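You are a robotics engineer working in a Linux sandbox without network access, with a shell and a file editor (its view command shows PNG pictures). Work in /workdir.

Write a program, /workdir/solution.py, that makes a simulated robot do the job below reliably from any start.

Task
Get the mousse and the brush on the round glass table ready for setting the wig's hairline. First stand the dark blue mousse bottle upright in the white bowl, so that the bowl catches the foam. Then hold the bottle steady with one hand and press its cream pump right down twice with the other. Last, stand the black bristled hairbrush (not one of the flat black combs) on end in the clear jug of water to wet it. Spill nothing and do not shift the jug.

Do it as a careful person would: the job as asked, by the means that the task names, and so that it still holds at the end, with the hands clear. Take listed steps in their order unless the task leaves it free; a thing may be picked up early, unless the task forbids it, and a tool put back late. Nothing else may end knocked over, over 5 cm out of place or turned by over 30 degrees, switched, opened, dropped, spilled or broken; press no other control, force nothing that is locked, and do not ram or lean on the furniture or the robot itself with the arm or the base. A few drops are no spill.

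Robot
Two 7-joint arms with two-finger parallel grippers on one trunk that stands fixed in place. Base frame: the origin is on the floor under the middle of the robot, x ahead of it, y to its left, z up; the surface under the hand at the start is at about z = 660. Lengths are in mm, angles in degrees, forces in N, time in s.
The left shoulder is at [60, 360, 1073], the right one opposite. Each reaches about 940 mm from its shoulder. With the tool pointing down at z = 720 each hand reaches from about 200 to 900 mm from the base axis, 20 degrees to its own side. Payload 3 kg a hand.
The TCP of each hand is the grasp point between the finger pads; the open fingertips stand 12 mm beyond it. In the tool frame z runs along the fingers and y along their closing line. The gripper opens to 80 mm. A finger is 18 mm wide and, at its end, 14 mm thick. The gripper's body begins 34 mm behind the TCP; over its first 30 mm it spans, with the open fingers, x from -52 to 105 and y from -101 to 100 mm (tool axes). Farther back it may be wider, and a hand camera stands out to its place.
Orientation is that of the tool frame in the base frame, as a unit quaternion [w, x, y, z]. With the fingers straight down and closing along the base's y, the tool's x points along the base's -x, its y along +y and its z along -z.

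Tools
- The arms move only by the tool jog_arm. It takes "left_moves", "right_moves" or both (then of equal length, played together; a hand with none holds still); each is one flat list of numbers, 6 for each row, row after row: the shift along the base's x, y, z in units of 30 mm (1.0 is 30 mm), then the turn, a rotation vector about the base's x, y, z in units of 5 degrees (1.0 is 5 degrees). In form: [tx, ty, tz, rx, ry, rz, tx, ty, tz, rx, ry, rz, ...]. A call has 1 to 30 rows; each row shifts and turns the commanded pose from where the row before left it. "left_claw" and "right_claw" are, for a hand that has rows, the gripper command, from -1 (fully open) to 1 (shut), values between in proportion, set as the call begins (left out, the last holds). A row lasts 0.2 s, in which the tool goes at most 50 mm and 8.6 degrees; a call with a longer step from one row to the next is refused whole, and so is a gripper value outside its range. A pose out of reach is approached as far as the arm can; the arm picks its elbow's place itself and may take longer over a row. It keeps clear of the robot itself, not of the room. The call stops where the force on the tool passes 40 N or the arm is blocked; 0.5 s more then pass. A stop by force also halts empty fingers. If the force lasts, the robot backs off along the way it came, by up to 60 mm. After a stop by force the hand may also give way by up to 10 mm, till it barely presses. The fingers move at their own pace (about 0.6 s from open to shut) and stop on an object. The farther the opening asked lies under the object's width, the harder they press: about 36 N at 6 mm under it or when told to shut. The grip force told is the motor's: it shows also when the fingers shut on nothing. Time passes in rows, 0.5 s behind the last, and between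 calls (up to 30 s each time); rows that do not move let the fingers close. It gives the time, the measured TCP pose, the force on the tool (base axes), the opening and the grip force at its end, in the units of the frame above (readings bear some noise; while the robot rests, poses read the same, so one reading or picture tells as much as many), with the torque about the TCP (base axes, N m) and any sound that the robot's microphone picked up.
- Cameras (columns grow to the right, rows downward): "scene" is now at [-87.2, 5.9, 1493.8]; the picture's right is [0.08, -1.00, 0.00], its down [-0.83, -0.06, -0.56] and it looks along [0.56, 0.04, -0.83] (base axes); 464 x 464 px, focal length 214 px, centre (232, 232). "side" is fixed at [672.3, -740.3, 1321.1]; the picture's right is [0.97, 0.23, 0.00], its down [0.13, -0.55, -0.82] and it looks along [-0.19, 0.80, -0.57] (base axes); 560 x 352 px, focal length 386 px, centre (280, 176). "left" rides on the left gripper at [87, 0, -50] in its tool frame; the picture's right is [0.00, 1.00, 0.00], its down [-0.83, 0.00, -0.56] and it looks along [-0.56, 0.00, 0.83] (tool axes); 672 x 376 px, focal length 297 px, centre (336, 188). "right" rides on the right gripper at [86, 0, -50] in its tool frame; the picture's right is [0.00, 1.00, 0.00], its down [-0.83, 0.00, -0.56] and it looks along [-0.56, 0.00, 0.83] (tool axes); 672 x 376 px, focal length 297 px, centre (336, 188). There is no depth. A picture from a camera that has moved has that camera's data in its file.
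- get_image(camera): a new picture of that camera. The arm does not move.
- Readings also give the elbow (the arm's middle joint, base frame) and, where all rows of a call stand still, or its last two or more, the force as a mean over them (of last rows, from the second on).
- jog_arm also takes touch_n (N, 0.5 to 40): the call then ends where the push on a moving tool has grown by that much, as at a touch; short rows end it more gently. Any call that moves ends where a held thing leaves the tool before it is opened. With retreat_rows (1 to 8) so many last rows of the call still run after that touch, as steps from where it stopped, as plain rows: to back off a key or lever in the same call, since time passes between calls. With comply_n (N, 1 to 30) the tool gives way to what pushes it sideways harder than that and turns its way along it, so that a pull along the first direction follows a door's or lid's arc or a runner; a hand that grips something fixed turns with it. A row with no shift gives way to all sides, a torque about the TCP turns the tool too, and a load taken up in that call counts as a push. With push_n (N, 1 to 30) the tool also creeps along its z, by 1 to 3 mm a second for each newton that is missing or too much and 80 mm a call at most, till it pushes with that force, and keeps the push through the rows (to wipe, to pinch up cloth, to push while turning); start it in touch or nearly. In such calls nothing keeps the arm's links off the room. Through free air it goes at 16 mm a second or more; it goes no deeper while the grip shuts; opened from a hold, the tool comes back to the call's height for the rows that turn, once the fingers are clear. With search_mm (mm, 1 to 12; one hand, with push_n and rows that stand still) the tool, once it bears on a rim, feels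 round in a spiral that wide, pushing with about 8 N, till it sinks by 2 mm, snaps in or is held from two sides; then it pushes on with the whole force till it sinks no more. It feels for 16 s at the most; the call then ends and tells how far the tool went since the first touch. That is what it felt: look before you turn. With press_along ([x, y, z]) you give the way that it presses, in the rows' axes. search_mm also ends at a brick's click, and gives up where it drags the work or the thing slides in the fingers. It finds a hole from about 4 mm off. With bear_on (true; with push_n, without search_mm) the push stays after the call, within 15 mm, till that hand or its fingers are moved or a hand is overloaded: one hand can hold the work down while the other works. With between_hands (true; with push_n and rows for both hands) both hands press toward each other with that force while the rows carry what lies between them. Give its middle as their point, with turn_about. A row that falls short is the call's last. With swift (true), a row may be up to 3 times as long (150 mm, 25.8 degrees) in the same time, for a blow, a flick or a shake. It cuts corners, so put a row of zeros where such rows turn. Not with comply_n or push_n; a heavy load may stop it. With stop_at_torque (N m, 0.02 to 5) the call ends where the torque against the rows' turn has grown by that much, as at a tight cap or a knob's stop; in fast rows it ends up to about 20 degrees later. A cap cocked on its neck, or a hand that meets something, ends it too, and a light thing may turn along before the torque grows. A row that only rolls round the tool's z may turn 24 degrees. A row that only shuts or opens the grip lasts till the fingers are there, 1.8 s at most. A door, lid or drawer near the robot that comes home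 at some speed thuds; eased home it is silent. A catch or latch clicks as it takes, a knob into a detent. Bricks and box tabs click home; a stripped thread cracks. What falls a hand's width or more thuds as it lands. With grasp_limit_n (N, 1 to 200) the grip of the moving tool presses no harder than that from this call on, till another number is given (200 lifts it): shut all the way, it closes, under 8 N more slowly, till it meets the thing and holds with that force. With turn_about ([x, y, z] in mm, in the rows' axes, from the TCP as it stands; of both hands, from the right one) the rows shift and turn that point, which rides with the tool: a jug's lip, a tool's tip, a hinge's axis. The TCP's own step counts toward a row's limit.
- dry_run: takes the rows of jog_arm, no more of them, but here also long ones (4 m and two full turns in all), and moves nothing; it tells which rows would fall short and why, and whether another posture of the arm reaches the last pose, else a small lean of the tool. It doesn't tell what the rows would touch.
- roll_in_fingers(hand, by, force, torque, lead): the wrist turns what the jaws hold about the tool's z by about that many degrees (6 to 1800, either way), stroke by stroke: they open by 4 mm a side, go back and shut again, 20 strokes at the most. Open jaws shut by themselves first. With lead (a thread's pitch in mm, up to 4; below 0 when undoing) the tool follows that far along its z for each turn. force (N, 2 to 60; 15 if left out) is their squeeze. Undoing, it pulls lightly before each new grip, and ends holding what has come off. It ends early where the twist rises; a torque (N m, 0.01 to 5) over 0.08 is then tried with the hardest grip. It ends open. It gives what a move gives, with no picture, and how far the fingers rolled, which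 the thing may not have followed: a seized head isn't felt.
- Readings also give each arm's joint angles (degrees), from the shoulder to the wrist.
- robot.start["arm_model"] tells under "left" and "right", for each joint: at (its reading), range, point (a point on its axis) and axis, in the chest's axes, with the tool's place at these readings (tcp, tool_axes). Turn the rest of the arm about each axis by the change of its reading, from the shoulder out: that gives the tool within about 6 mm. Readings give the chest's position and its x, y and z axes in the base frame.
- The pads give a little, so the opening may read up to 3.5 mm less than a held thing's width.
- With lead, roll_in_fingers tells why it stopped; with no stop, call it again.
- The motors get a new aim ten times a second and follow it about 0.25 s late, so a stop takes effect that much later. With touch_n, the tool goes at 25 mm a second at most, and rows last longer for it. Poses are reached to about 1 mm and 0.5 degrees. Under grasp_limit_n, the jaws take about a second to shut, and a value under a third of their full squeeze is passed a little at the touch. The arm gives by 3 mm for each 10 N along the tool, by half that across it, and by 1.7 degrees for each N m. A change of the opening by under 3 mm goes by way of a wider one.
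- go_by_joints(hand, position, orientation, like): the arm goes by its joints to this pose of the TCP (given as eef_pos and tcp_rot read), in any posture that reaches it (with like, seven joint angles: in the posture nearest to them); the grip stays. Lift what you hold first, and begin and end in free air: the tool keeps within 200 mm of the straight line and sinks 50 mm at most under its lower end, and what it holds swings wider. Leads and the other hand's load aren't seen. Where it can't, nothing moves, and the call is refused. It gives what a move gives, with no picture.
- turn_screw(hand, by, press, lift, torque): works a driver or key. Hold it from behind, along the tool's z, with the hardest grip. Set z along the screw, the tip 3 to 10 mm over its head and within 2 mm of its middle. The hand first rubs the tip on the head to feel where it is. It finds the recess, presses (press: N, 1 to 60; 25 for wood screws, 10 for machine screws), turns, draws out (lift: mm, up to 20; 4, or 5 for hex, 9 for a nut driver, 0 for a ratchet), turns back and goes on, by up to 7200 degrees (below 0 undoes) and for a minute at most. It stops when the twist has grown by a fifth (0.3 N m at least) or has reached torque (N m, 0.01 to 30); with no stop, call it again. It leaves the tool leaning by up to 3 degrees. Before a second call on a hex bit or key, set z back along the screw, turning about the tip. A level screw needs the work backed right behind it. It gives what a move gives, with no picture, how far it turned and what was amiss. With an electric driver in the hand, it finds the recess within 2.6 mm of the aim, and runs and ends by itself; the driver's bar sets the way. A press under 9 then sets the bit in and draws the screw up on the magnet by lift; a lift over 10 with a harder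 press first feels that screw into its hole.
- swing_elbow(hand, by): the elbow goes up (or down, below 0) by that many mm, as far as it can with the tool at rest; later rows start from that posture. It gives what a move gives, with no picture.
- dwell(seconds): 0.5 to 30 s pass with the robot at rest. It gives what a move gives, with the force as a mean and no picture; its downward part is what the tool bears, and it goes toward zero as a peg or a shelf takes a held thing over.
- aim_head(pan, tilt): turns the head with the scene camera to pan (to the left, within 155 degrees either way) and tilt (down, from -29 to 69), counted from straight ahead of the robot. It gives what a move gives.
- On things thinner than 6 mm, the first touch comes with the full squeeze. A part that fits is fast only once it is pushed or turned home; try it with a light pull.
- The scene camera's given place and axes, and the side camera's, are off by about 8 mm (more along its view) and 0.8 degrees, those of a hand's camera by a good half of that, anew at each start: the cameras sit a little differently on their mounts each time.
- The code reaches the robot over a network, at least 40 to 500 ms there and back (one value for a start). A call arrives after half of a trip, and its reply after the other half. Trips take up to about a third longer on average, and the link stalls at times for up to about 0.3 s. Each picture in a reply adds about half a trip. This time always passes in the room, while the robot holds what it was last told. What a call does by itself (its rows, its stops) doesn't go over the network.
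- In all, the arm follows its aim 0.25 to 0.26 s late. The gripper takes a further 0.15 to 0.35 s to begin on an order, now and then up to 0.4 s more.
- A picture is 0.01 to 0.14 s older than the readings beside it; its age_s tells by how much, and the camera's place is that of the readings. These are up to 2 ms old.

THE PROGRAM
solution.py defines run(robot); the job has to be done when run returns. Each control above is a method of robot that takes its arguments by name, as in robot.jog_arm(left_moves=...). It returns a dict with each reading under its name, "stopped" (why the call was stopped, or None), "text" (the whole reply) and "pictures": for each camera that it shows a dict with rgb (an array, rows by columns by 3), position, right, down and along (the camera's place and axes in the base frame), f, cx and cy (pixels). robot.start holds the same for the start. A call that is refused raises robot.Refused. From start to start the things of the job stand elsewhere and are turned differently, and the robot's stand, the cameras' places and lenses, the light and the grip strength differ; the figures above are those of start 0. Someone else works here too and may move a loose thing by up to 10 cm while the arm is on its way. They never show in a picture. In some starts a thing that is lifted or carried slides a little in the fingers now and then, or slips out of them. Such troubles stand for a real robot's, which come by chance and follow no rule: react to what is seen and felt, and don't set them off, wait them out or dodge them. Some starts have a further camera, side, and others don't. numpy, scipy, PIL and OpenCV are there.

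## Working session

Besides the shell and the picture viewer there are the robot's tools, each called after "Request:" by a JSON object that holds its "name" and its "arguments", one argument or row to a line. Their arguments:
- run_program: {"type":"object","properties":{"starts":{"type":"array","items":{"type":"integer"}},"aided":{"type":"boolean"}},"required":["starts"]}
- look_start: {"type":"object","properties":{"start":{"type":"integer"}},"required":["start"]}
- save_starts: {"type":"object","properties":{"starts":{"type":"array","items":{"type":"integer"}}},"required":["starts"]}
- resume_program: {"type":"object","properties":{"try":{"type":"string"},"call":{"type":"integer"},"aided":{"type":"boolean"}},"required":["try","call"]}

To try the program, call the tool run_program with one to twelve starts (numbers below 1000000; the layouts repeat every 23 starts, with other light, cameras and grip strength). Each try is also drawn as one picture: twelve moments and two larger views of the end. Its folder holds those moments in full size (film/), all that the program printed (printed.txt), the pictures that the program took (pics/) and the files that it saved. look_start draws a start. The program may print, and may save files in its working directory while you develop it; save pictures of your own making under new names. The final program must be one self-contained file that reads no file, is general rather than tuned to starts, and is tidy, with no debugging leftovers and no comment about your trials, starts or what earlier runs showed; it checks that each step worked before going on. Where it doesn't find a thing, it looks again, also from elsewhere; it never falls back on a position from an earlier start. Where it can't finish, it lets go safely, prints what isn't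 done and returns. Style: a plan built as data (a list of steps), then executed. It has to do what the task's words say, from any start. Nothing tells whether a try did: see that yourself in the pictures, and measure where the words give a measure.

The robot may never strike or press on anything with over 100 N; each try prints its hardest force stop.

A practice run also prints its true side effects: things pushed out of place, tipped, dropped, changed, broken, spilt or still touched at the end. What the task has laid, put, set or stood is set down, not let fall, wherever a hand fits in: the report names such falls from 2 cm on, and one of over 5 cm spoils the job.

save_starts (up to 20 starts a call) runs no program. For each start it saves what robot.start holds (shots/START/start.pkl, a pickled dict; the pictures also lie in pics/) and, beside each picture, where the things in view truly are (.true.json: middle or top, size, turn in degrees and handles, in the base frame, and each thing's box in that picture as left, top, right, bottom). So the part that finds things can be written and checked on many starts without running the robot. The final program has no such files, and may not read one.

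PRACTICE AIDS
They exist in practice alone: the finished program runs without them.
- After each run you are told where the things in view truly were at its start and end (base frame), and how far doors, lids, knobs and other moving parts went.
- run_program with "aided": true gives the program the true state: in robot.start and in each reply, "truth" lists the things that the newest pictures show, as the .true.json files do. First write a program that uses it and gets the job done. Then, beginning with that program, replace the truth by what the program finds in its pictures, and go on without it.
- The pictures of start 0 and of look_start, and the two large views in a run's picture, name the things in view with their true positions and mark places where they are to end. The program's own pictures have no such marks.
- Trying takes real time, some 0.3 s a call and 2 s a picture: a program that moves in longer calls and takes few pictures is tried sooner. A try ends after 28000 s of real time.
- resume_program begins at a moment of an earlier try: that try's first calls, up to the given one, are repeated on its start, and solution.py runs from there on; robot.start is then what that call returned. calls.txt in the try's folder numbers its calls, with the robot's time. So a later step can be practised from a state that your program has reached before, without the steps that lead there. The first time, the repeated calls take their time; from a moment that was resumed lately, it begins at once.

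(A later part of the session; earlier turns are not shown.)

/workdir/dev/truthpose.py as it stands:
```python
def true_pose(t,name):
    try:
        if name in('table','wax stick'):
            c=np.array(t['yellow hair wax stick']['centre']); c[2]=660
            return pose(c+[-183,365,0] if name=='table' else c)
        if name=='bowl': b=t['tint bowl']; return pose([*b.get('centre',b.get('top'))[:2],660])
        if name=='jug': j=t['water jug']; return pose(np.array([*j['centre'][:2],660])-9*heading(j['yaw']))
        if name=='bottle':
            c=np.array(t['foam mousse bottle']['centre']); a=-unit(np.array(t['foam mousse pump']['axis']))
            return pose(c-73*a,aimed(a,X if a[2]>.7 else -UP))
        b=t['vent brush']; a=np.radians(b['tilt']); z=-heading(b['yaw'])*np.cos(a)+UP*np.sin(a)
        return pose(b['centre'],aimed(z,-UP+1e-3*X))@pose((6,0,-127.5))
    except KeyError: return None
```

```bash
cd /workdir && ls && cat mk.sh && wc -l dev/p*.py && cat dev/p0_head.py dev/p1_motion.py
```

```text
dev
lg.sh
mk.sh
mka.sh
mkt.sh
mont.py
par.sh
pics
runs
shots
solution.py
start0
tab.py
v
#!/bin/sh
cd /workdir/dev; P="p0_head.py p1_motion.py p2a_match.py p2b_shapes.py p2c_eyes.py p3a_plan.py p3b_job.py"
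cat $P > /workdir/dev/all.py
if [ "$1" = final ]; then cat $P > ../solution.py; else cat $P truthpose.py debug.py dbg2.py $1 > ../solution.py; fi
  113 dev/p0_head.py
  306 dev/p1_motion.py
   28 dev/p2_truth.py
  175 dev/p2a_match.py
  147 dev/p2b_shapes.py
   55 dev/p2c_eyes.py
  453 dev/p3_job.py
  219 dev/p3a_plan.py
  312 dev/p3b_job.py
 1808 total
"""Stand the mousse in the bowl, pump it twice, and stand the brush in the water jug.

Lengths are in mm, angles in degrees, forces in N. A pose is a 4 x 4 matrix in the base frame.
A thing's own frame has its origin at the end it stands on, with z along its length.
"""
from collections import namedtuple
from contextlib import suppress
from copy import copy
from dataclasses import dataclass, replace
from functools import partial
from itertools import product

import cv2
import numpy as np
from scipy.spatial import KDTree
from scipy.spatial.transform import Rotation

HANDS = ("left", "right")
OTHER = {"left": "right", "right": "left"}
X, Y, UP = np.eye(3)
TABLE_Z = 660.0
TRAVEL_Z = TABLE_Z + 330.0
TABLE_RADIUS = 455.0
WIG_BOARD_FROM_TABLE = 330.0


class Setback(Exception):
    """A step did not work out; it may be tried again after a new look."""


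class Impasse(Setback):
    """A thing cannot be found or reached."""


# ---------------------------------------------------------------- geometry

def unit(v):
    return v / np.maximum(np.linalg.norm(v, axis=-1, keepdims=True), 1e-9)


def heading(angle):
    angle = np.radians(angle)
    return np.stack([np.cos(angle), np.sin(angle), np.zeros_like(angle)], -1)


def pose(position=(0, 0, 0), rotation=np.eye(3)):
    position = np.asarray(position, float)
    out = np.zeros(np.broadcast_shapes(position.shape[:-1], rotation.shape[:-2]) + (4, 4))
    out[..., :3, :3], out[..., :3, 3], out[..., 3, 3] = rotation, position, 1
    return out


def turn(axis, angle):
    return pose(rotation=Rotation.from_rotvec(np.multiply.outer(angle, axis), degrees=True).as_matrix())


def aimed(z, x):
    """The rotation with this z axis whose x axis lies nearest to x."""
    z = unit(np.asarray(z, float))
    y = unit(np.cross(z, x))
    return np.stack(np.broadcast_arrays(np.cross(y, z), y, z), -1)


def place(poses):
    return poses[..., :3, 3]


def shifted(poses, by):
    return pose(by) @ poses


def raised_to(poses, z):
    return shifted(poses, np.multiply.outer(np.maximum(z - poses[..., 2, 3], 0), UP))


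def backed(poses, by):
    return poses @ pose((0, 0, -by))


def carry(poses, points):
    """Points of a pose's own frame, in the base frame."""
    return points @ np.swapaxes(poses[..., :3, :3], -1, -2) + poses[..., None, :3, 3]


def between(a, b):
    """The shift and the rotation vector that lead from pose a to pose b."""
    spin = Rotation.from_matrix(b[..., :3, :3] @ np.swapaxes(a[..., :3, :3], -1, -2))
    return place(b) - place(a), spin.as_rotvec(degrees=True)


def stepped(a, shift, spin):
    return pose(place(a) + shift, Rotation.from_rotvec(spin, degrees=True).as_matrix() @ a[..., :3, :3])


def apart(a, b):
    """Level distance between the origins of two poses."""
    return np.linalg.norm((place(a) - place(b))[..., :2], axis=-1)


def displacement(a, b):
    """How far a thing's foot or top is moved from one pose to the other."""
    ends = np.array([(0, 0, 0), (0, 0, 170)])
    return np.linalg.norm(carry(a, ends) - carry(b, ends), axis=-1).max(-1)


def angle_between(u, v):
    return np.degrees(np.arccos(np.clip((unit(u) * unit(v)).sum(-1), -1, 1)))


def grid(*axes):
    return np.stack(np.meshgrid(*axes, indexing="ij"), -1).reshape(-1, len(axes)).astype(float)


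# ---------------------------------------------------------------- arms and path planning

# Bodies are sets of balls (x, y, z, radius); these are in the tool frame.
HAND_BALLS = np.array([(0, y, z, 25) for y in (-80, -53, -27, 0, 27, 53, 80) for z in (-56, -82)]
                      + [(-36, 0, -60, 22), (92, 0, -62, 22), (58, 0, -85, 12), (0, 0, -135, 46),
                         (0, -72, -128, 30), (0, 72, -120, 24), (0, 0, -190, 50), (0, 0, -245, 50)], float)
FINGERTIP = 12.0
CAMERA_IN_TOOL = pose((87, 0, -50), aimed((-0.562, 0, 0.827), Y))
POSTURES = np.array([[0, 20, 0, 130, 0, 40, 0], [-30, 40, 20, 130, 90, 70, 0], [30, 40, -20, 130, -90, 70, 0],
                     [0, 20, 0, 130, 0, 10, -160], [-30, 40, 20, 130, 70, 50, -140],
                     [30, 40, -20, 130, -70, 50, -140], [40, 30, 0, 120, 0, 40, 80]], float)


def finger_balls(opening):
    return np.array([(0, side * (opening / 2 + out), z, 11) for side in (-1, 1) for out, z in ((7, 2), (14, -20))])


def camera_pose(eye, target, picture_down):
    """The tool pose that puts the hand's camera at eye, looking at target."""
    along = unit(np.asarray(target, float) - eye)
    return pose(eye, aimed(along, np.cross(picture_down, along))) @ np.linalg.inv(CAMERA_IN_TOOL)


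class Arm:
    """Kinematics of one arm, for many postures at once."""

    def __init__(self, start, hand):
        model = start["arm_model"][hand]
        chest = pose(start["chest position"], np.array(start["chest axes"]).T)
        self.hand = hand
        self.zero = np.array(model["at"])
        self.low, self.high = np.array(model["range"]).T
        self.points = carry(chest, np.array(model["point"]))
        self.axes = unit(np.array(model["axis"]) @ chest[:3, :3].T)
        self.tool = chest @ pose(model["tcp"], np.array(model["tool_axes"]).T)

    def forward(self, joints):
        """Tool poses, and a point on and the direction of each joint's axis."""
        rotation, offset = np.tile(np.eye(3), (len(joints), 1, 1)), 0
        points, axes = [], []
        for point, axis, angle in zip(self.points, self.axes, np.radians(joints - self.zero).T):
            points.append(rotation @ point + offset)
            axes.append(rotation @ axis)
            cross, angle = np.cross(np.eye(3), axis), angle[:, None, None]
            rotation = rotation @ (np.eye(3) + np.sin(angle) * cross + (1 - np.cos(angle)) * (cross @ cross))
            offset = points[-1] - rotation @ point
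        return pose(offset, rotation) @ self.tool, np.stack(points, 1), np.stack(axes, 1)

    def solve(self, goals, joints, rounds):
        """Postures near the given ones for the goals, whether they reach them, and their agility."""
        middle, half = (self.high + self.low) / 2, (self.high - self.low) / 2
        for left in range(rounds, 0, -1):
            tools, points, axes = self.forward(joints)
            shift, spin = between(tools, goals)
            error = np.hstack([shift / 300, np.radians(spin)])
            rates = np.concatenate([np.cross(axes, place(tools)[:, None] - points) / 300, axes], 2)
            jacobian = rates.transpose(0, 2, 1)
            off = (joints - middle) / half
            ease = -(0.01 * off + 0.15 * off ** 7)[..., None] * (left > 2)
            square = jacobian @ rates
            step = (ease + rates @ np.linalg.solve(square + 1e-3 * np.eye(6), error[..., None] - jacobian @ ease))
            step = step[..., 0] / np.maximum(1, np.abs(step).max(1) / 0.35)
            joints = np.clip(joints + np.degrees(step), self.low, self.high)
        return joints, np.abs(error).max(1) < 0.01, np.sqrt(np.abs(np.linalg.eigvalsh(square)[:, 0]))

    def balls(self, joints):
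        """Centres and radii of the balls that cover the hand and the arm."""
        tools, points, axes = self.forward(joints)
        shoulder, elbow, wrist = points[:, 0], points[:, 3], points[:, 4]
        links = [(wrist, 58), (wrist + 70 * axes[:, 5], 52), (wrist - 70 * axes[:, 5], 52)]
        links += [(wrist + part * (elbow - wrist), 75) for part in (0.25, 0.5, 0.75, 1)]
        links += [(elbow + part * (shoulder - elbow), 75) for part in (0.3, 0.6)]
        centres = np.concatenate([carry(tools, HAND_BALLS[:, :3]), np.stack([c for c, _ in links], 1)], 1)
        return centres, np.r_[HAND_BALLS[:, 3], [radius for _, radius in links]]


def post_gap(points, centre, radius, top):
    """Distance of points from an upright cylinder."""
    out = np.linalg.norm(points[..., :2] - centre[:2], axis=-1) - radius
    return corner_gap(out, points[..., 2] - top)


def corner_gap(out, above):
    return np.hypot(np.maximum(out, 0), np.maximum(above, 0)) + np.minimum(np.maximum(out, above), 0)


@dataclass
class Room:
    """What an arm has to keep clear of: the robot's stand, the furniture behind the table, and the things."""
    posts: list  # name, centre, radius, top
    table: np.ndarray
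    other_arm: tuple

    def gaps(self, centres, radii, ignore=()):
        """For each set of balls, its distance from each obstacle."""
        x, z = centres[..., 0], centres[..., 2]
        ahead, aside, above = np.moveaxis(centres - self.table, -1, 0)
        others, other_radii = self.other_arm
        squares = (centres ** 2).sum(-1)[..., None] - 2 * centres @ others.T + (others ** 2).sum(-1)
        gaps = {"stand": corner_gap(x - 155, z - 745), "trunk": x + 10, "desk": corner_gap(500 - ahead, above - 380),
                "board": corner_gap(np.maximum(WIG_BOARD_FROM_TABLE - ahead, np.abs(aside) - 180), above - 45),
                "wig": post_gap(centres, self.table + 520 * X, 135, TABLE_Z + 400),
                "arm": (np.sqrt(np.abs(squares)) - other_radii).min(-1)}
        for name, *post in self.posts:
            gaps[name] = np.minimum(gaps.get(name, np.inf), post_gap(centres, *post) + 1000 * (name in ignore))
        return np.stack([(gap - radii).min(-1) for gap in gaps.values()], -1)


@dataclass
class Route:
    hand: str
    option: int
    poses: np.ndarray
    joints: np.ndarray
    cost: float
    seat: np.ndarray = None  # the pose of the thing to be held, in the tool frame


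class Routes:
    """Candidate paths of one arm, grown leg by leg; those that collide or are out of reach drop out."""

    def __init__(self, arm, room, tools, opening=80):
        self.arm, self.room, self.fingers = arm, room, finger_balls(opening)
        self.option = np.repeat(np.arange(len(tools)), len(POSTURES))
        joints, reached, agility = arm.solve(tools[self.option], np.tile(POSTURES, (len(tools), 1)), 40)
        self.poses, self.joints = tools[self.option, None], joints[:, None]
        self.worries = self.worry(tools[self.option], joints, reached, agility, self.fingers, ())
        self.extra = np.zeros(len(joints))
        self.select(np.unique(np.c_[self.option, np.round(joints[:, 4:] / 60), reached], axis=0, return_index=True)[1])
        self.prune()

    @property
    def last(self):
        return self.poses[:, -1]

    @property
    def costs(self):
        return self.worries.sum(1) + self.extra

    def worry(self, tools, joints, reached, agility, load, ignore):
        centres, radii = self.arm.balls(joints)
        over_table = (centres[..., 2] - radii).min(1) - TABLE_Z
        low = np.concatenate([centres[:, :-3], carry(tools, load[..., :3])], 1)
        low_radii = np.r_[radii[:-3], load.reshape(-1, *load.shape[-2:])[0, :, 3]]
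        gaps = np.c_[self.room.gaps(low, low_radii, ignore), over_table]
        slack = np.minimum(joints - self.arm.low, self.arm.high - joints).min(1)
        wrist, elbow = centres[:, len(HAND_BALLS)], centres[:, -3]
        own_side = wrist[:, 1] * np.sign(self.arm.points[0, 1])
        ease = np.c_[gaps / 40, slack / 25, agility / 0.25, (elbow[:, 2] - 950) / 200, 1 + own_side / 330]
        return 10 * np.clip(1 - ease, 0, None) ** 2 + np.where((ease < 0.1) | ~reached[:, None], np.inf, 0)

    def select(self, rows):
        for name in ("option", "poses", "joints", "worries", "extra"):
            setattr(self, name, getattr(self, name)[rows])

    def prune(self, most=None):
        order = np.argsort(self.costs)[:most]
        self.select(order[np.isfinite(self.costs[order])])

    def branch(self, count):
        """Give each route so many copies, and tell for each route which copy it is."""
        self.select(np.repeat(np.arange(len(self.option)), count))
        return np.arange(len(self.option)) % count

    def extend(self, goals, load=None, ignore=()):
        if not len(goals):
            return
        shift, spin = between(self.last, goals)
        steps = int(max(np.linalg.norm(shift, axis=1).max() / 40, np.linalg.norm(spin, axis=1).max() / 12)) + 1
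        joints, standing_still = self.joints[:, -1], np.abs(np.c_[shift, spin]).max(1) < 0.01
        for part in np.arange(1, steps + 1) / steps:
            tools = stepped(self.last, part * shift, part * spin)
            joints, reached, agility = self.arm.solve(tools, joints, 4)
            worries = self.worry(tools, joints, reached, agility, self.fingers if load is None else load, ignore)
            worries[standing_still] = 0
            self.worries = np.maximum(self.worries, worries)
            if load is not None:
                self.extra = self.extra + worries.sum(1) / steps
        self.extra = self.extra + np.abs(joints - self.joints[:, -1]).max(1) / 150
        self.poses = np.concatenate([self.poses, goals[:, None]], 1)
        self.joints = np.concatenate([self.joints, joints[:, None]], 1)
        self.prune()

    def best(self, count=1, grasps=None):
        self.prune(count)
        seats = [] if grasps is None else [np.linalg.inv(grasps[self.option])]
        return [Route(self.arm.hand, *row) for row in zip(self.option, self.poses, self.joints, self.costs, *seats)]


def by_cost(routes):
    return sorted((route for route in routes if np.isfinite(route.cost)), key=lambda route: route.cost)


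def first(routes, purpose):
    if not routes:
        raise Impasse(f"there is no clear way to {purpose}")
    return routes[0]


class Body:
    """The robot's hands, moved by poses."""

    def __init__(self, robot, rests):
        self.robot, self.state = robot, robot.start
        self.arms = {hand: Arm(robot.start, hand) for hand in HANDS}
        self.aim = {hand: self.tool(hand) for hand in HANDS}
        self.parking = {hand: Route(hand, 0, rest[None], self.arms[hand].solve(rest[None], POSTURES[:1], 40)[0], 0)
                        for hand, rest in rests.items()}

    def tool(self, hand):
        quaternion = np.roll(self.state[f"{hand}_tcp_rot"], -1)
        return pose(self.state[f"{hand}_eef_pos"], Rotation.from_quat(quaternion).as_matrix())

    def joints(self, hand):
        return np.array(self.state[f"{hand}_joint angles"])

    def balls(self, hand, joints=None):
        centres, radii = self.arms[hand].balls((self.joints(hand) if joints is None else joints)[None])
        return centres[0], radii

    def opening(self, hand):
        return self.state[f"{hand}_opening"]

    def upward_force(self, hand):
        return self.state[f"{hand}_ft_force"][2]

    def glide(self, goals, pace=40.0, spin_pace=7.5, **options):
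        """Move hands straight to their goals by pace mm a row; tell why it stopped early, if it did."""
        ways = {hand: between(self.aim[hand], goal) for hand, goal in goals.items()}
        rows = int(max(max(np.linalg.norm(shift) / pace, np.linalg.norm(spin) / spin_pace)
                       for shift, spin in ways.values())) + 1
        for done in range(0, rows, 30):
            moves = {f"{hand}_moves": (np.r_[shift / 30, spin / 5] / rows).tolist() * min(30, rows - done)
                     for hand, (shift, spin) in ways.items()}
            self.state = self.robot.jog_arm(**moves, **options)
            if self.state["stopped"]:
                break
        stopped = self.state["stopped"]
        for hand, goal in goals.items():
            shift, spin = between(self.tool(hand), goal)
            if not stopped and (np.linalg.norm(shift) > 14 or np.linalg.norm(spin) > 5):
                stopped = f"the {hand} hand fell short of its goal"
        self.aim.update({hand: self.tool(hand) for hand in goals} if stopped else goals)
        return stopped

    def move(self, hand, goal, **options):
        stopped = self.glide({hand: goal}, **options)
        if stopped:
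            raise Setback(stopped)

    def feel(self, hand, goal, pace=2.0):
        """Creep toward the goal and tell whether something was touched on the way."""
        return bool(self.glide({hand: goal}, pace=pace, spin_pace=3.0, touch_n=2.7))

    def grip(self, hand, opening, **options):
        claw = {f"{hand}_moves": [0.0] * 6, f"{hand}_claw": float(np.clip(1 - opening / 40, -1, 1))}
        self.state = self.robot.jog_arm(**claw, **options)

    def rise(self, hand):
        """Go up to the travel height, drawing in toward the shoulder if the reach runs out."""
        for inward in (0, 70, 70):
            if self.aim[hand][2, 3] < TRAVEL_Z - 15:
                toward = unit((self.arms[hand].points[0] - place(self.aim[hand])) * (1, 1, 0))
                self.glide({hand: shifted(raised_to(self.aim[hand], TRAVEL_Z), inward * toward)})

    def swing(self, hand, goal, joints, splits=3):
        """Change to a pose and posture high above the things, in several hops if one is too wide."""
        quaternion = np.roll(Rotation.from_matrix(goal[:3, :3]).as_quat(), 1)
        try:
            self.state = self.robot.go_by_joints(hand=hand, position=place(goal).tolist(),
                                                 orientation=quaternion.tolist(), like=joints.tolist())
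        except self.robot.Refused as refusal:
            if not splits:
                raise Setback(str(refusal)) from refusal
            arm, halfway = self.arms[hand], (self.joints(hand) + joints)[None] / 2
            via = raised_to(arm.forward(halfway)[0], TRAVEL_Z)
            self.swing(hand, via[0], arm.solve(via, halfway, 10)[0][0], splits - 1)
            self.swing(hand, goal, joints, splits - 1)
        self.aim[hand] = self.tool(hand) if self.state["stopped"] else goal
        if self.state["stopped"]:
            raise Setback(self.state["stopped"])

    def enter(self, route):
        """Bring an empty hand to the first pose of a route."""
        self.rise(route.hand)
        self.swing(route.hand, route.poses[0], route.joints[0])

    def park(self):
        """Bring the empty hands, open, to their own sides; hands that are in each other's way edge apart first."""
        for hand in HANDS:
            self.rise(hand)
        waiting = sorted(HANDS, key=lambda hand: apart(self.aim[hand], self.parking[hand].poses[0]))
        for _ in range(8):
            hand = waiting.pop(0)
            try:
                self.enter(self.parking[hand])
                self.grip(hand, 80)
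            except Setback:
                homeward = unit(place(self.parking[hand].poses[0]) - place(self.aim[hand]))
                self.glide({hand: shifted(self.aim[hand], 80 * homeward)}, pace=20.0)
                waiting.append(hand)
            if not waiting:
                return
        raise Impasse("the arms cannot be drawn back")
```

```bash
cd /workdir && cat dev/p3a_plan.py
```

```text
# ---------------------------------------------------------------- planning the moves

POSTS = {"bottle": (27, 180), "bowl": (67, 57), "jug": (56, 116), "wax stick": (25, 106)}  # radius, height
PUMP_TOP, PUMP_STROKE = 173.0, 13.0
BOWL_FLOOR, JUG_FLOOR = 4.0, 5.0
BALLS = {"bottle": np.array([(0, 0, z, 27) for z in (22, 60, 100, 150)], float),
         "brush": np.array([(-8, 0, z, 22) for z in (15, 45, 75, 105, 150, 190, 232)], float)}
EASY_COST = 9.0

# The poses of a route that moves a thing, in their order.
OVERHEAD, READY, GRASP, LIFTED, NEARER, RAISED, OVER, DOWN = range(8)


def rod_grasp(short, height, pitch):
    """A tool pose in a thing's frame: across it, camera toward its top, pitched toward its foot."""
    return pose((-short, 0, height)) @ turn(Y, pitch) @ pose(rotation=aimed(X, UP))


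BOTTLE_GRASP = rod_grasp(2, 103, 12)
HANDLE_GRASPS = np.array([rod_grasp(9, height, 6) for height in (185, 170)])
RELAY_WAYS = np.r_[grid((85, 50, 20, 150, 180, 224), (0, -22, 22), (0, 180)),  # height, pitch, roll
                   grid((20, 224), (-42,), (0, 180)), grid((85, 150, 180, 224), (42,), (0, 180))]
RELAY_GRASPS = np.array([rod_grasp(9, height, pitch) @ turn(UP, roll) for height, pitch, roll in RELAY_WAYS])
RELAY_COSTS = np.abs(RELAY_WAYS - (85, 0, 0)) @ (1 / 40, 1 / 15, 0)


def in_tool(grasps, balls):
    """A held thing's balls in the tool frame of each grasp."""
    centres = carry(np.linalg.inv(grasps), balls[:, :3])
    return np.concatenate([centres, np.broadcast_to(balls[:, 3:], centres.shape[:-1] + (1,))], -1)


def blocked(eyes, points, centres, radii):
    """For each eye and point, whether one of the balls lies between them."""
    rays = points - eyes[:, None]
    length = np.linalg.norm(rays, axis=2, keepdims=True)
    to_ball = centres - eyes[:, None]
    along = (rays / length) @ to_ball.transpose(0, 2, 1)
    miss = (to_ball ** 2).sum(2)[:, None] - along ** 2
    return ((miss < radii ** 2) & (along > 0) & (along < length)).any(2)


@dataclass
class Planner:
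    """Finds routes among the things as they were last surveyed. Lists of routes have the cheapest first."""
    body: Body
    things: dict
    nozzle: np.ndarray
    jug_handles: np.ndarray
    clutter: np.ndarray

    def room(self, hand, other_joints=None):
        """The obstacles for one arm, with the other where it is or anywhere along these postures."""
        joints = self.body.joints(OTHER[hand])[None] if other_joints is None else other_joints
        centres, radii = self.body.arms[OTHER[hand]].balls(np.r_[joints, (joints[1:] + joints[:-1]) / 2])
        posts = [(name, place(self.things[name]), radius, TABLE_Z + height)
                 for name, (radius, height) in POSTS.items() if name in self.things]
        posts += [("jug", handle, 14, TABLE_Z + POSTS["jug"][1]) for handle in self.jug_handles]
        posts += [(side, arm.points[0], 80, arm.points[0, 2]) for side, arm in self.body.arms.items()]
        return Room(posts, place(self.things["table"]), (centres.reshape(-1, 3), np.tile(radii, len(centres))))

    def harm_of_fall(self, things):
        """A cost for leaning things that, if they fell, would hit something or go over the table's edge."""
        feet = place(things) * (1, 1, 0) + (TABLE_Z + 20) * UP
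        fallen = carry(pose(feet, aimed(things[:, :3, 2] * (1, 1, 0), -UP)), spine(130, 280, 4))
        room = np.minimum(self.room("left").gaps(fallen, 0, ignore=["jug"]).min(1),
                          TABLE_RADIUS - np.linalg.norm(fallen - place(self.things["table"]), axis=2).max(1))
        return np.interp(room, (-30, 70), (3, 0)) * (lean(things) > 5)

    def picks(self, hand, name, tools, costs, opening=80):
        """Routes as far as LIFTED."""
        routes = Routes(self.body.arms[hand], self.room(hand), raised_to(backed(tools, 70), TRAVEL_Z), opening)
        routes.extra = costs[routes.option]
        routes.prune(200)
        for goals in (backed(tools, 70), tools, shifted(tools, 30 * UP)):
            routes.extend(goals[routes.option], ignore=[name])
        return routes

    def transfers(self, name, vessel, starts, grasps, costs, in_vessel, opening=80):
        """Routes that stand a thing in a vessel, keep it low for most of the way, and leave the hand a way out."""
        goals = pose(place(self.things[vessel])) @ turn(UP, np.arange(0, 360, 15)) @ in_vessel
        hover, loads, found = POSTS[vessel][1] + 20, in_tool(grasps, BALLS[name]), []
        leaned_on = [other for other, (radius, _) in POSTS.items() if other in self.things and lean(starts[0]) > 10
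                     and apart(starts[0] @ pose(BALLS[name][:, :3]), self.things[other]).min() < radius + 30]
        for hand in HANDS:
            routes = self.picks(hand, name, starts @ grasps, costs, opening)
            routes.prune(60)
            ways = grid((0, 0.4, 0.7), (-75, 0, 75))
            part, swivel = ways[routes.branch(len(ways))].T
            way = (place(goals[0]) - place(routes.last)) * (1, 1, 0)
            routes.extra = routes.extra + (1 - part) * np.linalg.norm(way, axis=1) / 70 + np.abs(swivel) / 100
            routes.extend(stepped(routes.last, part[:, None] * way, np.outer(swivel, UP)), loads[routes.option], [name])
            routes.prune(60)
            extra_height = 70 * routes.branch(2)
            routes.extra = routes.extra + extra_height / 20
            upright = pose(rotation=aimed(UP, np.cross(UP, routes.last[:, :3, 1]))) @ grasps[routes.option]
            upright[:, :2, 3] = routes.last[:, :2, 3]
            upright[:, 2, 3] += TABLE_Z + hover + extra_height
            routes.extend(upright, loads[routes.option], ignore=[name, *leaned_on])
            routes.prune(30)
            over = shifted(goals[routes.branch(len(goals))], hover * UP)
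            routes.extra = routes.extra + self.harm_of_fall(over)
            over = raised_to(over @ grasps[routes.option], routes.last[:, 2, 3])
            swept = angle_between(routes.last[:, :3, 1], over[:, :3, 1])
            routes.extra = routes.extra + np.where(swept < 165, swept / 120, np.inf)
            routes.extend(over, loads[routes.option], ignore=[name, vessel])
            inside = routes.last.copy()
            inside[:, 2, 3] = (goals[0] @ grasps[routes.option])[:, 2, 3]
            routes.extend(inside, ignore=[name])
            routes.extend(backed(routes.last, 70), ignore=[name])
            routes.extend(raised_to(routes.last, TRAVEL_Z), ignore=[name])
            found += routes.best(30, grasps)
        return by_cost(found)

    def bottle_routes(self, hold_only=False):
        """Routes to stand the bottle in the bowl, or only to hold it, that let the other hand reach the pump."""
        starts = self.things["bottle"] @ turn(UP, np.arange(0, 360, 15))
        grasps = np.broadcast_to(BOTTLE_GRASP, starts.shape)
        foam_on_hand = np.interp(angle_between(starts[:, :3, 0], self.nozzle), (35, 70, 120, 160), (0, 6, 6, 2.5))
        costs = np.where(np.abs(starts[:, 2, 1]) < 0.14, foam_on_hand, np.inf)
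        if hold_only:
            routes = [route for hand in HANDS for route in self.picks(hand, "bottle", starts @ grasps, costs).best(30, grasps)]
        else:
            routes = self.transfers("bottle", "bowl", starts, grasps, costs, pose(BOWL_FLOOR * UP))
        if lean(starts[0]) > 20:
            return routes
        hold, press_costs = GRASP if hold_only else DOWN, {}
        for route in routes:
            key = (route.hand, *np.round(route.poses[hold, :2, 2], 2))
            if key not in press_costs:
                presses = self.presses(OTHER[route.hand], route.poses[hold] @ route.seat, route.joints[hold][None])
                press_costs[key] = presses[0].cost if presses else np.inf
            route.cost += press_costs[key]
        return by_cost(routes)

    def presses(self, hand, bottle, holder_joints=None):
        """Routes for the shut fingers: overhead, near, just over the pump, and at the end of its stroke."""
        pump = pose(place(bottle @ pose(PUMP_TOP * UP)), aimed(UP, bottle[:3, 0]))
        ways = grid((-50, -25, 0, 25, 50), (20, 35, 50), (0, 180, -25, 25, 155, 205))
        tools = pump @ turn(UP, ways[:, 0]) @ turn(Y, ways[:, 1] + 180) @ turn(UP, ways[:, 2])
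        tips = carry(tools, grid((-9, 9), (0,), (FINGERTIP,)))
        tools = shifted(tools, place(pump) - tips[np.arange(len(tips)), tips[..., 2].argmin(1)])
        near = backed(shifted(tools, 15 * UP), 50)
        routes = Routes(self.body.arms[hand], self.room(hand, holder_joints), raised_to(near, TRAVEL_Z), opening=0)
        routes.extra = (ways[:, 1] / 30 + 2.0 * (ways[:, 2] % 180 > 0))[routes.option]
        for goals in (near, shifted(tools, 12 * UP), shifted(tools, -PUMP_STROKE * UP)):
            routes.extend(goals[routes.option], np.zeros((1, 4)), ignore=["bottle"])
        return routes.best()

    def brush_transfers(self, starts, grasps, costs):
        """The brush goes in leaning away from the hand; one that lay bristles down needs room on that side."""
        bristles_up = abs(lean(self.things["brush"]) - 90) < 1.5
        in_jug = pose((2 if bristles_up else -8, 0, JUG_FLOOR)) @ turn(Y, 10)
        return self.transfers("brush", "jug", starts, grasps, costs, in_jug, opening=50)

    def brush_routes(self):
        starts = np.broadcast_to(self.things["brush"], HANDLE_GRASPS.shape)
        return self.brush_transfers(starts, HANDLE_GRASPS, np.arange(len(starts)))

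    def free_spots(self):
        """Poses in which the brush could lie well on the table and clear of the rest, and the effort to get there."""
        brush, table, balls = self.things["brush"], self.things["table"], BALLS["brush"]
        cells = grid(np.arange(-300, 301, 50), np.arange(-300, 301, 50), (HALF_THICKNESS["brush"],), np.arange(0, 360, 30))
        spots = lying(place(table) + cells[:, :3], cells[:, 3]) @ pose(-128 * UP)
        outline, own = carry(spots, balls[:, :3]), carry(np.linalg.inv(brush), self.clutter)
        others = self.clutter[(np.abs(own[:, 1]) > 40) | (np.abs(own[:, 2] - 128) > 145)]
        spots = spots[(self.room("left").gaps(outline, balls[:, 3]).min(1) > 35)
                      & (np.linalg.norm(outline - place(table), axis=2).max(1) < TABLE_RADIUS - 70)
                      & (KDTree(others).query(outline)[0].min(1) > 50)]
        shift, spin = between(brush @ RELAY_GRASPS[0], spots @ RELAY_GRASPS[0])
        effort = np.linalg.norm(shift, axis=1) / 150 + np.linalg.norm(spin, axis=1) / 180
        order = np.argsort(effort)[:300]
        return spots[order], effort[order]

    def relays(self):
        """Routes that lay the brush on a free spot from which it can be taken to the jug."""
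        spots, effort = self.free_spots()
        loads, relays = in_tool(RELAY_GRASPS, BALLS["brush"]) - (0, 0, 0, 12), []
        for hand, height in product(HANDS, (0, 120)):
            routes = self.picks(hand, "brush", self.things["brush"] @ RELAY_GRASPS, RELAY_COSTS + height / 20)
            routes.extend(routes.last)
            routes.extend(shifted(routes.last, height * UP))
            routes.select(np.unique(routes.option, return_index=True)[1])
            routes.prune(4)
            choice = routes.branch(len(spots))
            routes.extra = routes.extra + effort[choice]
            routes.extend(shifted(spots[choice] @ RELAY_GRASPS[routes.option], (30 + height) * UP), loads[routes.option])
            routes.extend(shifted(routes.last, -(30 + height) * UP))
            relays += routes.best(200, RELAY_GRASPS)
        relays = by_cost(relays)[:400]
        if not relays:
            return []
        spots = np.array([route.poses[DOWN] @ route.seat for route in relays])
        onward = self.brush_transfers(spots, np.broadcast_to(HANDLE_GRASPS[0], spots.shape),
                                      np.array([route.cost for route in relays]))
        return [replace(relays[route.option], cost=route.cost) for route in onward]

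    def lookouts(self, route, vessel, shun):
        """Routes to where the idle hand's camera sees the vessel and what is brought to it, away from shunned places."""
        hand, target = OTHER[route.hand], place(self.things[vessel]) + (POSTS[vessel][1] + 20) * UP
        ways = grid(np.arange(0, 360, 15), (30, 42, 55), (320, 420, 540), (-1, 1))
        rise = np.radians(ways[:, 1:2])
        eyes = target + ways[:, 2:3] * (heading(ways[:, 0]) * np.cos(rise) + UP * np.sin(rise))
        tools = camera_pose(eyes, target, ways[:, 3:] * UP)
        sights = np.r_[target + 55 * heading(np.arange(0, 360, 60)) - 30 * UP, [target + 50 * UP]]
        carrier = [self.body.balls(route.hand, joints) for joints in route.joints[[OVER, DOWN]]]
        others = np.array([(*self.things[name][:2, 3], TABLE_Z + z, radius) for name, (radius, top) in POSTS.items()
                           if name in self.things and name != vessel for z in range(25, top, 40)])
        hidden = sum(blocked(eyes, sights, *balls).mean(1) for balls in carrier + [(others[:, :3], others[:, 3])])
        frontal = np.abs(heading(ways[:, 0]) @ route.poses[OVER, :3, 2] - 0.25)
        costs = 8 * hidden + 3 * frontal ** 2 + ways[:, 2] / 70 + np.abs(ways[:, 1] - 42) / 20
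        costs += 5 * sum(apart(tools, tried) < 150 for tried in shun) + np.where(eyes[:, 0] < 230, np.inf, 0)
        routes = Routes(self.body.arms[hand], self.room(hand, route.joints), raised_to(tools, TRAVEL_Z))
        routes.extra = costs[routes.option] + np.abs(routes.joints[:, 0] - self.body.joints(hand)).max(1) / 100
        routes.prune(150)
        routes.extend(tools[routes.option])
        return routes.best()
```

```bash
cd /workdir && cat dev/p3b_job.py
```

```text
# ---------------------------------------------------------------- doing the job

# Where each hand's camera is and what it looks at.
PARKED = {"left": ((400, 540, 1100), (580, 160, 700)), "right": ((400, -480, 1100), (580, -60, 700))}
SURVEYS = [[{"left": ((380, 200, 1090), (430, 150, 660)), "right": ((380, -130, 1090), (430, -80, 660))},
            {"left": ((570, 260, 1080), (720, 230, 660)), "right": ((570, -120, 1080), (700, -60, 660))}, PARKED],
           [{"left": ((620, 380, 1080), (700, 300, 660)), "right": ((620, 40, 1080), (760, 100, 660))},
            {"left": ((470, 60, 1120), (520, 80, 660)), "right": ((470, -280, 1120), (520, -200, 660))}, PARKED]]
NEEDED = ("table", "bottle", "bowl", "brush", "jug")
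PUMP_STOP_FORCE = 19.0


def viewpoint(eye, target):
    return camera_pose(np.array(eye, float), target, X)


def grip_sizes(name, seat):
    """The opening that clears a thing where it is grasped, and the least and most width of a firm hold."""
    if name == "bottle":
        return 80, 43, 53
    return (80, 24, 52) if np.linalg.inv(seat)[2, 3] < 120 else (55, 9, 28)


@dataclass
class Load:
    """A held thing, its pose in the tool frame, and the poses by which it came from the table."""
    name: str
    hand: str
    seat: np.ndarray
    trail: list


class Job:
    def __init__(self, robot):
        self.body = Body(robot, {hand: viewpoint(*PARKED[hand]) for hand in HANDS})
        self.eyes = Eyes(self.body)
        self.things, self.poor_lookouts = {}, []
        self.planner = self.load = self.press_route = None
        self.presses = 0
        self.brush_relaid = self.brush_carried = self.brush_in_jug = False

    # Looking

    def survey(self):
        """Find the things on the table, from further viewpoints if one is missing."""
        self.body.park()
        views = []
        for stops in SURVEYS:
            for stop in stops:
                self.body.glide({hand: viewpoint(*stop[hand]) for hand in HANDS})
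                views += self.eyes.look()
            if not self.planner:
                self.eyes.calibrate_places(views)
                self.eyes.calibrate_turns(views, find_standing_things(views))
            self.things = find_standing_things(views)
            self.find_brush(views)
            if all(name in self.things for name in (*NEEDED, *POSTS)):
                break
        missing = [name for name in NEEDED if name not in self.things]
        if missing:
            raise Impasse(f"the {' and the '.join(missing)} cannot be seen")
        self.planner = Planner(self.body, self.things, nozzle_direction(views, self.things["bottle"]),
                               handle_places(views, self.things["jug"]),
                               dark_spots(views, table_spots(self.things["table"])))

    def find_brush(self, views):
        if "jug" in self.things:
            brush = find_in_jug(views, self.things["jug"]) if self.brush_carried else None
            self.brush_in_jug = brush is not None and apart(brush, self.things["jug"]) < 40
            if not self.brush_in_jug:
                brush = find("brush", views, table_spots(self.things["table"]))
            if brush is not None:
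                self.things["brush"] = pose(place(brush), aimed(brush[:3, 2], -UP))

    def sight_grasp(self, name, route, hands):
        """The route's grasp, set right by a new look at the thing."""
        before = self.things[name]
        now = find_again(name, self.eyes.look(hands), before)
        if now is None or displacement(now, before) > 20:
            raise Setback(f"the {name} is not where it was")
        return now @ np.linalg.inv(before) @ route.poses[GRASP]

    def sight_load(self, views):
        """Measure how the load now sits in the fingers; tell whether it was seen."""
        load, tool = self.load, self.body.tool(self.load.hand)
        seen = find_held(load.name, views, tool @ load.seat, np.linalg.inv(load.seat)[2, 3])
        if seen is not None:
            load.seat = np.linalg.inv(tool) @ seen
        return seen is not None

    def load_pose(self):
        return self.body.tool(self.load.hand) @ self.load.seat

    def bottle_in_bowl(self):
        return (all(name in self.things for name in ("bottle", "bowl")) and lean(self.things["bottle"]) < 8
                and apart(self.things["bottle"], self.things["bowl"]) < 22)

    # Handling

    def approach(self, name, route, distances):
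        """Close in on a thing in stages, looking again at each; give the grasp as last seen."""
        self.body.move(route.hand, raised_to(route.poses[READY], TABLE_Z + 260))
        grasp = self.sight_grasp(name, route, HANDS)
        for distance in distances:
            self.body.move(route.hand, backed(grasp, distance), pace=10 + distance / 4)
            grasp = self.sight_grasp(name, route, HANDS)
        return grasp

    def take(self, name, route):
        self.body.grip(route.hand, 0)
        self.load = Load(name, route.hand, route.seat, [self.body.aim[route.hand] @ route.seat])
        self.check_hold()

    def take_bottle(self, route):
        self.body.move(route.hand, self.approach("bottle", route, (70, 45, 15)), pace=10.0)
        self.take("bottle", route)

    def take_brush(self, route):
        """Straddle the brush, feel for the table, and close the fingers just above it."""
        hand, grasp = route.hand, self.approach("brush", route, (80, 35))
        self.body.grip(hand, grip_sizes("brush", route.seat)[0])
        self.body.move(hand, shifted(grasp, 32 * UP))
        self.body.feel(hand, shifted(grasp, -9 * UP))
        if self.body.tool(hand)[2, 3] > grasp[2, 3] + 7:
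            raise Setback("a finger has landed on something beside the brush")
        self.body.move(hand, shifted(self.body.aim[hand], 1.5 * UP))
        if apart(self.sight_grasp("brush", route, HANDS), grasp) > 10:
            raise Setback("the brush is not between the fingers")
        self.take("brush", route)

    def check_hold(self):
        _, narrowest, widest = grip_sizes(self.load.name, self.load.seat)
        if not narrowest < self.body.opening(self.load.hand) < widest:
            raise Setback(f"the {self.load.name} is not firmly in the fingers")

    def bring(self, goal, pace=30.0):
        """Move the load to a pose."""
        self.body.move(self.load.hand, goal @ np.linalg.inv(self.load.seat), pace=pace, spin_pace=6.0)
        self.load.trail.append(goal)
        self.check_hold()

    def lift(self):
        self.bring(shifted(self.load.trail[0], 30 * UP), pace=10.0)

    def lower(self, goal, pace):
        """Move the load gently toward a pose; tell whether it touched down."""
        touched = self.body.feel(self.load.hand, goal @ np.linalg.inv(self.load.seat), pace)
        self.check_hold()
        return touched

    def sight_vessel(self, vessel):
        """Look at the load over the vessel; give the shift that splits the difference with the survey."""
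        views, before = self.eyes.look(), self.things[vessel]
        now = find_again(vessel, [view for view in views if view.hand != self.load.hand], before)
        if now is None or apart(now, before) > 18 or not self.sight_load(views):
            self.poor_lookouts.append(self.body.tool(OTHER[self.load.hand]))
            raise Setback(f"the {self.load.name} and the {vessel} are not seen where they should be")
        return (place(now) - place(before)) / 2

    def carry_into(self, vessel, route):
        """Carry the load over the vessel, line it up by sight, and lower it till it stands on the floor."""
        self.lift()
        self.bring(route.poses[RAISED] @ route.seat)
        self.sight_load(self.eyes.look())
        self.bring(route.poses[OVER] @ route.seat)
        for _ in range(2):
            goal = shifted(route.poses[DOWN] @ route.seat, self.sight_vessel(vessel))
            self.bring(shifted(goal, (POSTS[vessel][1] + 8) * UP), pace=15.0)
        if not (self.lower(shifted(goal, 15 * UP), 5.0) or self.lower(shifted(goal, -14 * UP), 2.0)):
            raise Setback(f"the {vessel}'s floor was not felt")
        if self.load_pose()[2, 3] > goal[2, 3] + 10:
            self.sight_load(self.eyes.look())
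        if self.load_pose()[2, 3] > goal[2, 3] + 12:
            raise Setback(f"the {self.load.name} has caught above the {vessel}'s floor")
        self.load.trail.clear()

    def let_go(self):
        """Withdraw from the pump, set anything in the air back where it came from, and free the hands."""
        if self.press_route:
            route, self.press_route = self.press_route, None
            self.body.glide({route.hand: route.poses[READY]})
            with suppress(Setback):
                self.body.enter(self.body.parking[route.hand])
        if self.load:
            load, self.load = self.load, None
            for thing in reversed([shifted(start, -8 * UP) for start in load.trail[:1]] + load.trail[1:]):
                goal = thing @ np.linalg.inv(load.seat)
                if self.body.opening(load.hand) < 4:
                    break
                if goal[2, 3] > self.body.aim[load.hand][2, 3] - 5:
                    self.body.glide({load.hand: goal}, pace=25.0)
                elif self.body.feel(load.hand, goal, 4.0):
                    break
            self.body.grip(load.hand, max(grip_sizes(load.name, load.seat)[0], self.body.opening(load.hand) + 30))
            self.body.glide({load.hand: backed(self.body.aim[load.hand], 70)}, pace=15.0)

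    def take_posts(self, route, vessel):
        self.body.enter(route)
        for lookout in self.planner.lookouts(route, vessel, self.poor_lookouts):
            self.poor_lookouts.append(lookout.poses[-1])
            self.body.enter(lookout)
            self.body.move(lookout.hand, self.poor_lookouts.pop())

    # Steps

    def stand_bottle(self):
        route = first(self.planner.bottle_routes(), "bring the bottle to the bowl")
        had_fallen = lean(self.things["bottle"]) > 20
        self.take_posts(route, "bowl")
        self.take_bottle(route)
        self.carry_into("bowl", route)
        self.body.grip(route.hand, 70)
        seen = self.sight_load(self.eyes.look())
        self.things["bottle"] = self.load_pose()
        if had_fallen or not seen or not self.bottle_in_bowl():
            self.let_go()

    def steady_bottle(self):
        """Hold the standing bottle, and bring the other hand's shut fingers near its pump."""
        if self.load:
            neck = place(self.load_pose() @ pose(140 * UP))
            standing = pose((*neck[:2], TABLE_Z + BOWL_FLOOR), aimed(UP, self.body.aim[self.load.hand][:3, 2]))
            self.load.seat = np.linalg.inv(BOTTLE_GRASP)
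            self.body.move(self.load.hand, standing @ BOTTLE_GRASP, pace=5.0, spin_pace=2.0)
            self.body.grip(self.load.hand, 0)
        else:
            route = first(self.planner.bottle_routes(hold_only=True), "hold the bottle")
            self.body.enter(route)
            self.take_bottle(route)
            self.load.trail.clear()
        self.check_hold()
        route = first(self.planner.presses(OTHER[self.load.hand], self.load_pose()), "reach the pump")
        self.body.enter(route)
        self.body.grip(route.hand, 0)
        self.body.move(route.hand, route.poses[READY])
        self.press_route = route

    def press_pump(self):
        """Push till the pump has gone its stroke and the force rises at its stop, then let it come up."""
        hand, (over, down) = self.press_route.hand, self.press_route.poses[-2:]
        self.check_hold()
        self.body.move(hand, over, pace=12.0)
        for depth in np.arange(-2, 18, 1.9):
            if self.body.glide({hand: shifted(down, -depth * UP)}, pace=2.0) or self.body.upward_force(hand) > PUMP_STOP_FORCE:
                break
        right_down = self.body.upward_force(hand) > PUMP_STOP_FORCE and abs(self.body.tool(hand)[2, 3] - down[2, 3]) < 4.5
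        self.presses += right_down
        self.body.move(hand, over, pace=5.0)
        if not right_down:
            raise Setback("the pump's stop was not felt")

    def relay_brush(self, route):
        self.body.enter(route)
        self.take_brush(route)
        self.lift()
        down = route.poses[DOWN] @ route.seat
        for goal in (*route.poses[[RAISED, OVER]] @ route.seat, shifted(down, 28 * UP)):
            self.bring(goal)
        if not self.lower(shifted(down, -12 * UP), 3.0):
            raise Setback("the table was not felt under the brush")
        self.load.trail.clear()

    def stand_brush(self):
        """Take the brush to the jug, or first to a free spot if it lies where its handle is hard to take."""
        routes = self.planner.brush_routes()
        relays = [] if routes and (routes[0].cost < EASY_COST or self.brush_relaid) else self.planner.relays()
        self.brush_relaid = False
        if relays and not (routes and routes[0].cost < relays[0].cost + 2):
            self.relay_brush(relays[0])
            self.brush_relaid = True
        else:
            route = first(routes, "bring the brush to the jug")
            self.take_posts(route, "jug")
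            self.take_brush(route)
            self.brush_carried = True
            self.carry_into("jug", route)
        self.let_go()


Step = namedtuple("Step", "aim act is_done")
PLAN = [
    Step("stand the mousse bottle in the bowl", Job.stand_bottle, Job.bottle_in_bowl),
    Step("hold the bottle steady", Job.steady_bottle, lambda job: job.press_route or job.presses >= 2),
    Step("press the pump right down", Job.press_pump, lambda job: job.presses >= 1),
    Step("press the pump right down again", Job.press_pump, lambda job: job.presses >= 2),
    Step("let go of the bottle", Job.let_go, lambda job: not job.load),
    Step("stand the brush in the jug", Job.stand_brush, lambda job: job.brush_in_jug),
]
MOST_ROUNDS, MOST_IMPASSES = 24, 3


def run(robot):
    """Do the first step that is not yet done, surveying the table anew whenever the hands are free."""
    job, impasses = Job(robot), 0
    for _ in range(MOST_ROUNDS):
        try:
            if not job.load:
                job.survey()
            to_do = [step for step in PLAN if not step.is_done(job)]
            if not to_do:
                print("Done.")
                return
            to_do[0].act(job)
        except (Setback, robot.Refused) as setback:
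            print(f"Setback: {str(setback).split(';')[0]}")
            job.let_go()
            impasses += isinstance(setback, Impasse)
            if impasses == MOST_IMPASSES:
                break
    with suppress(Setback):
        job.body.park()
    print("Not done:", "; ".join(step.aim for step in PLAN if not step.is_done(job)))
```

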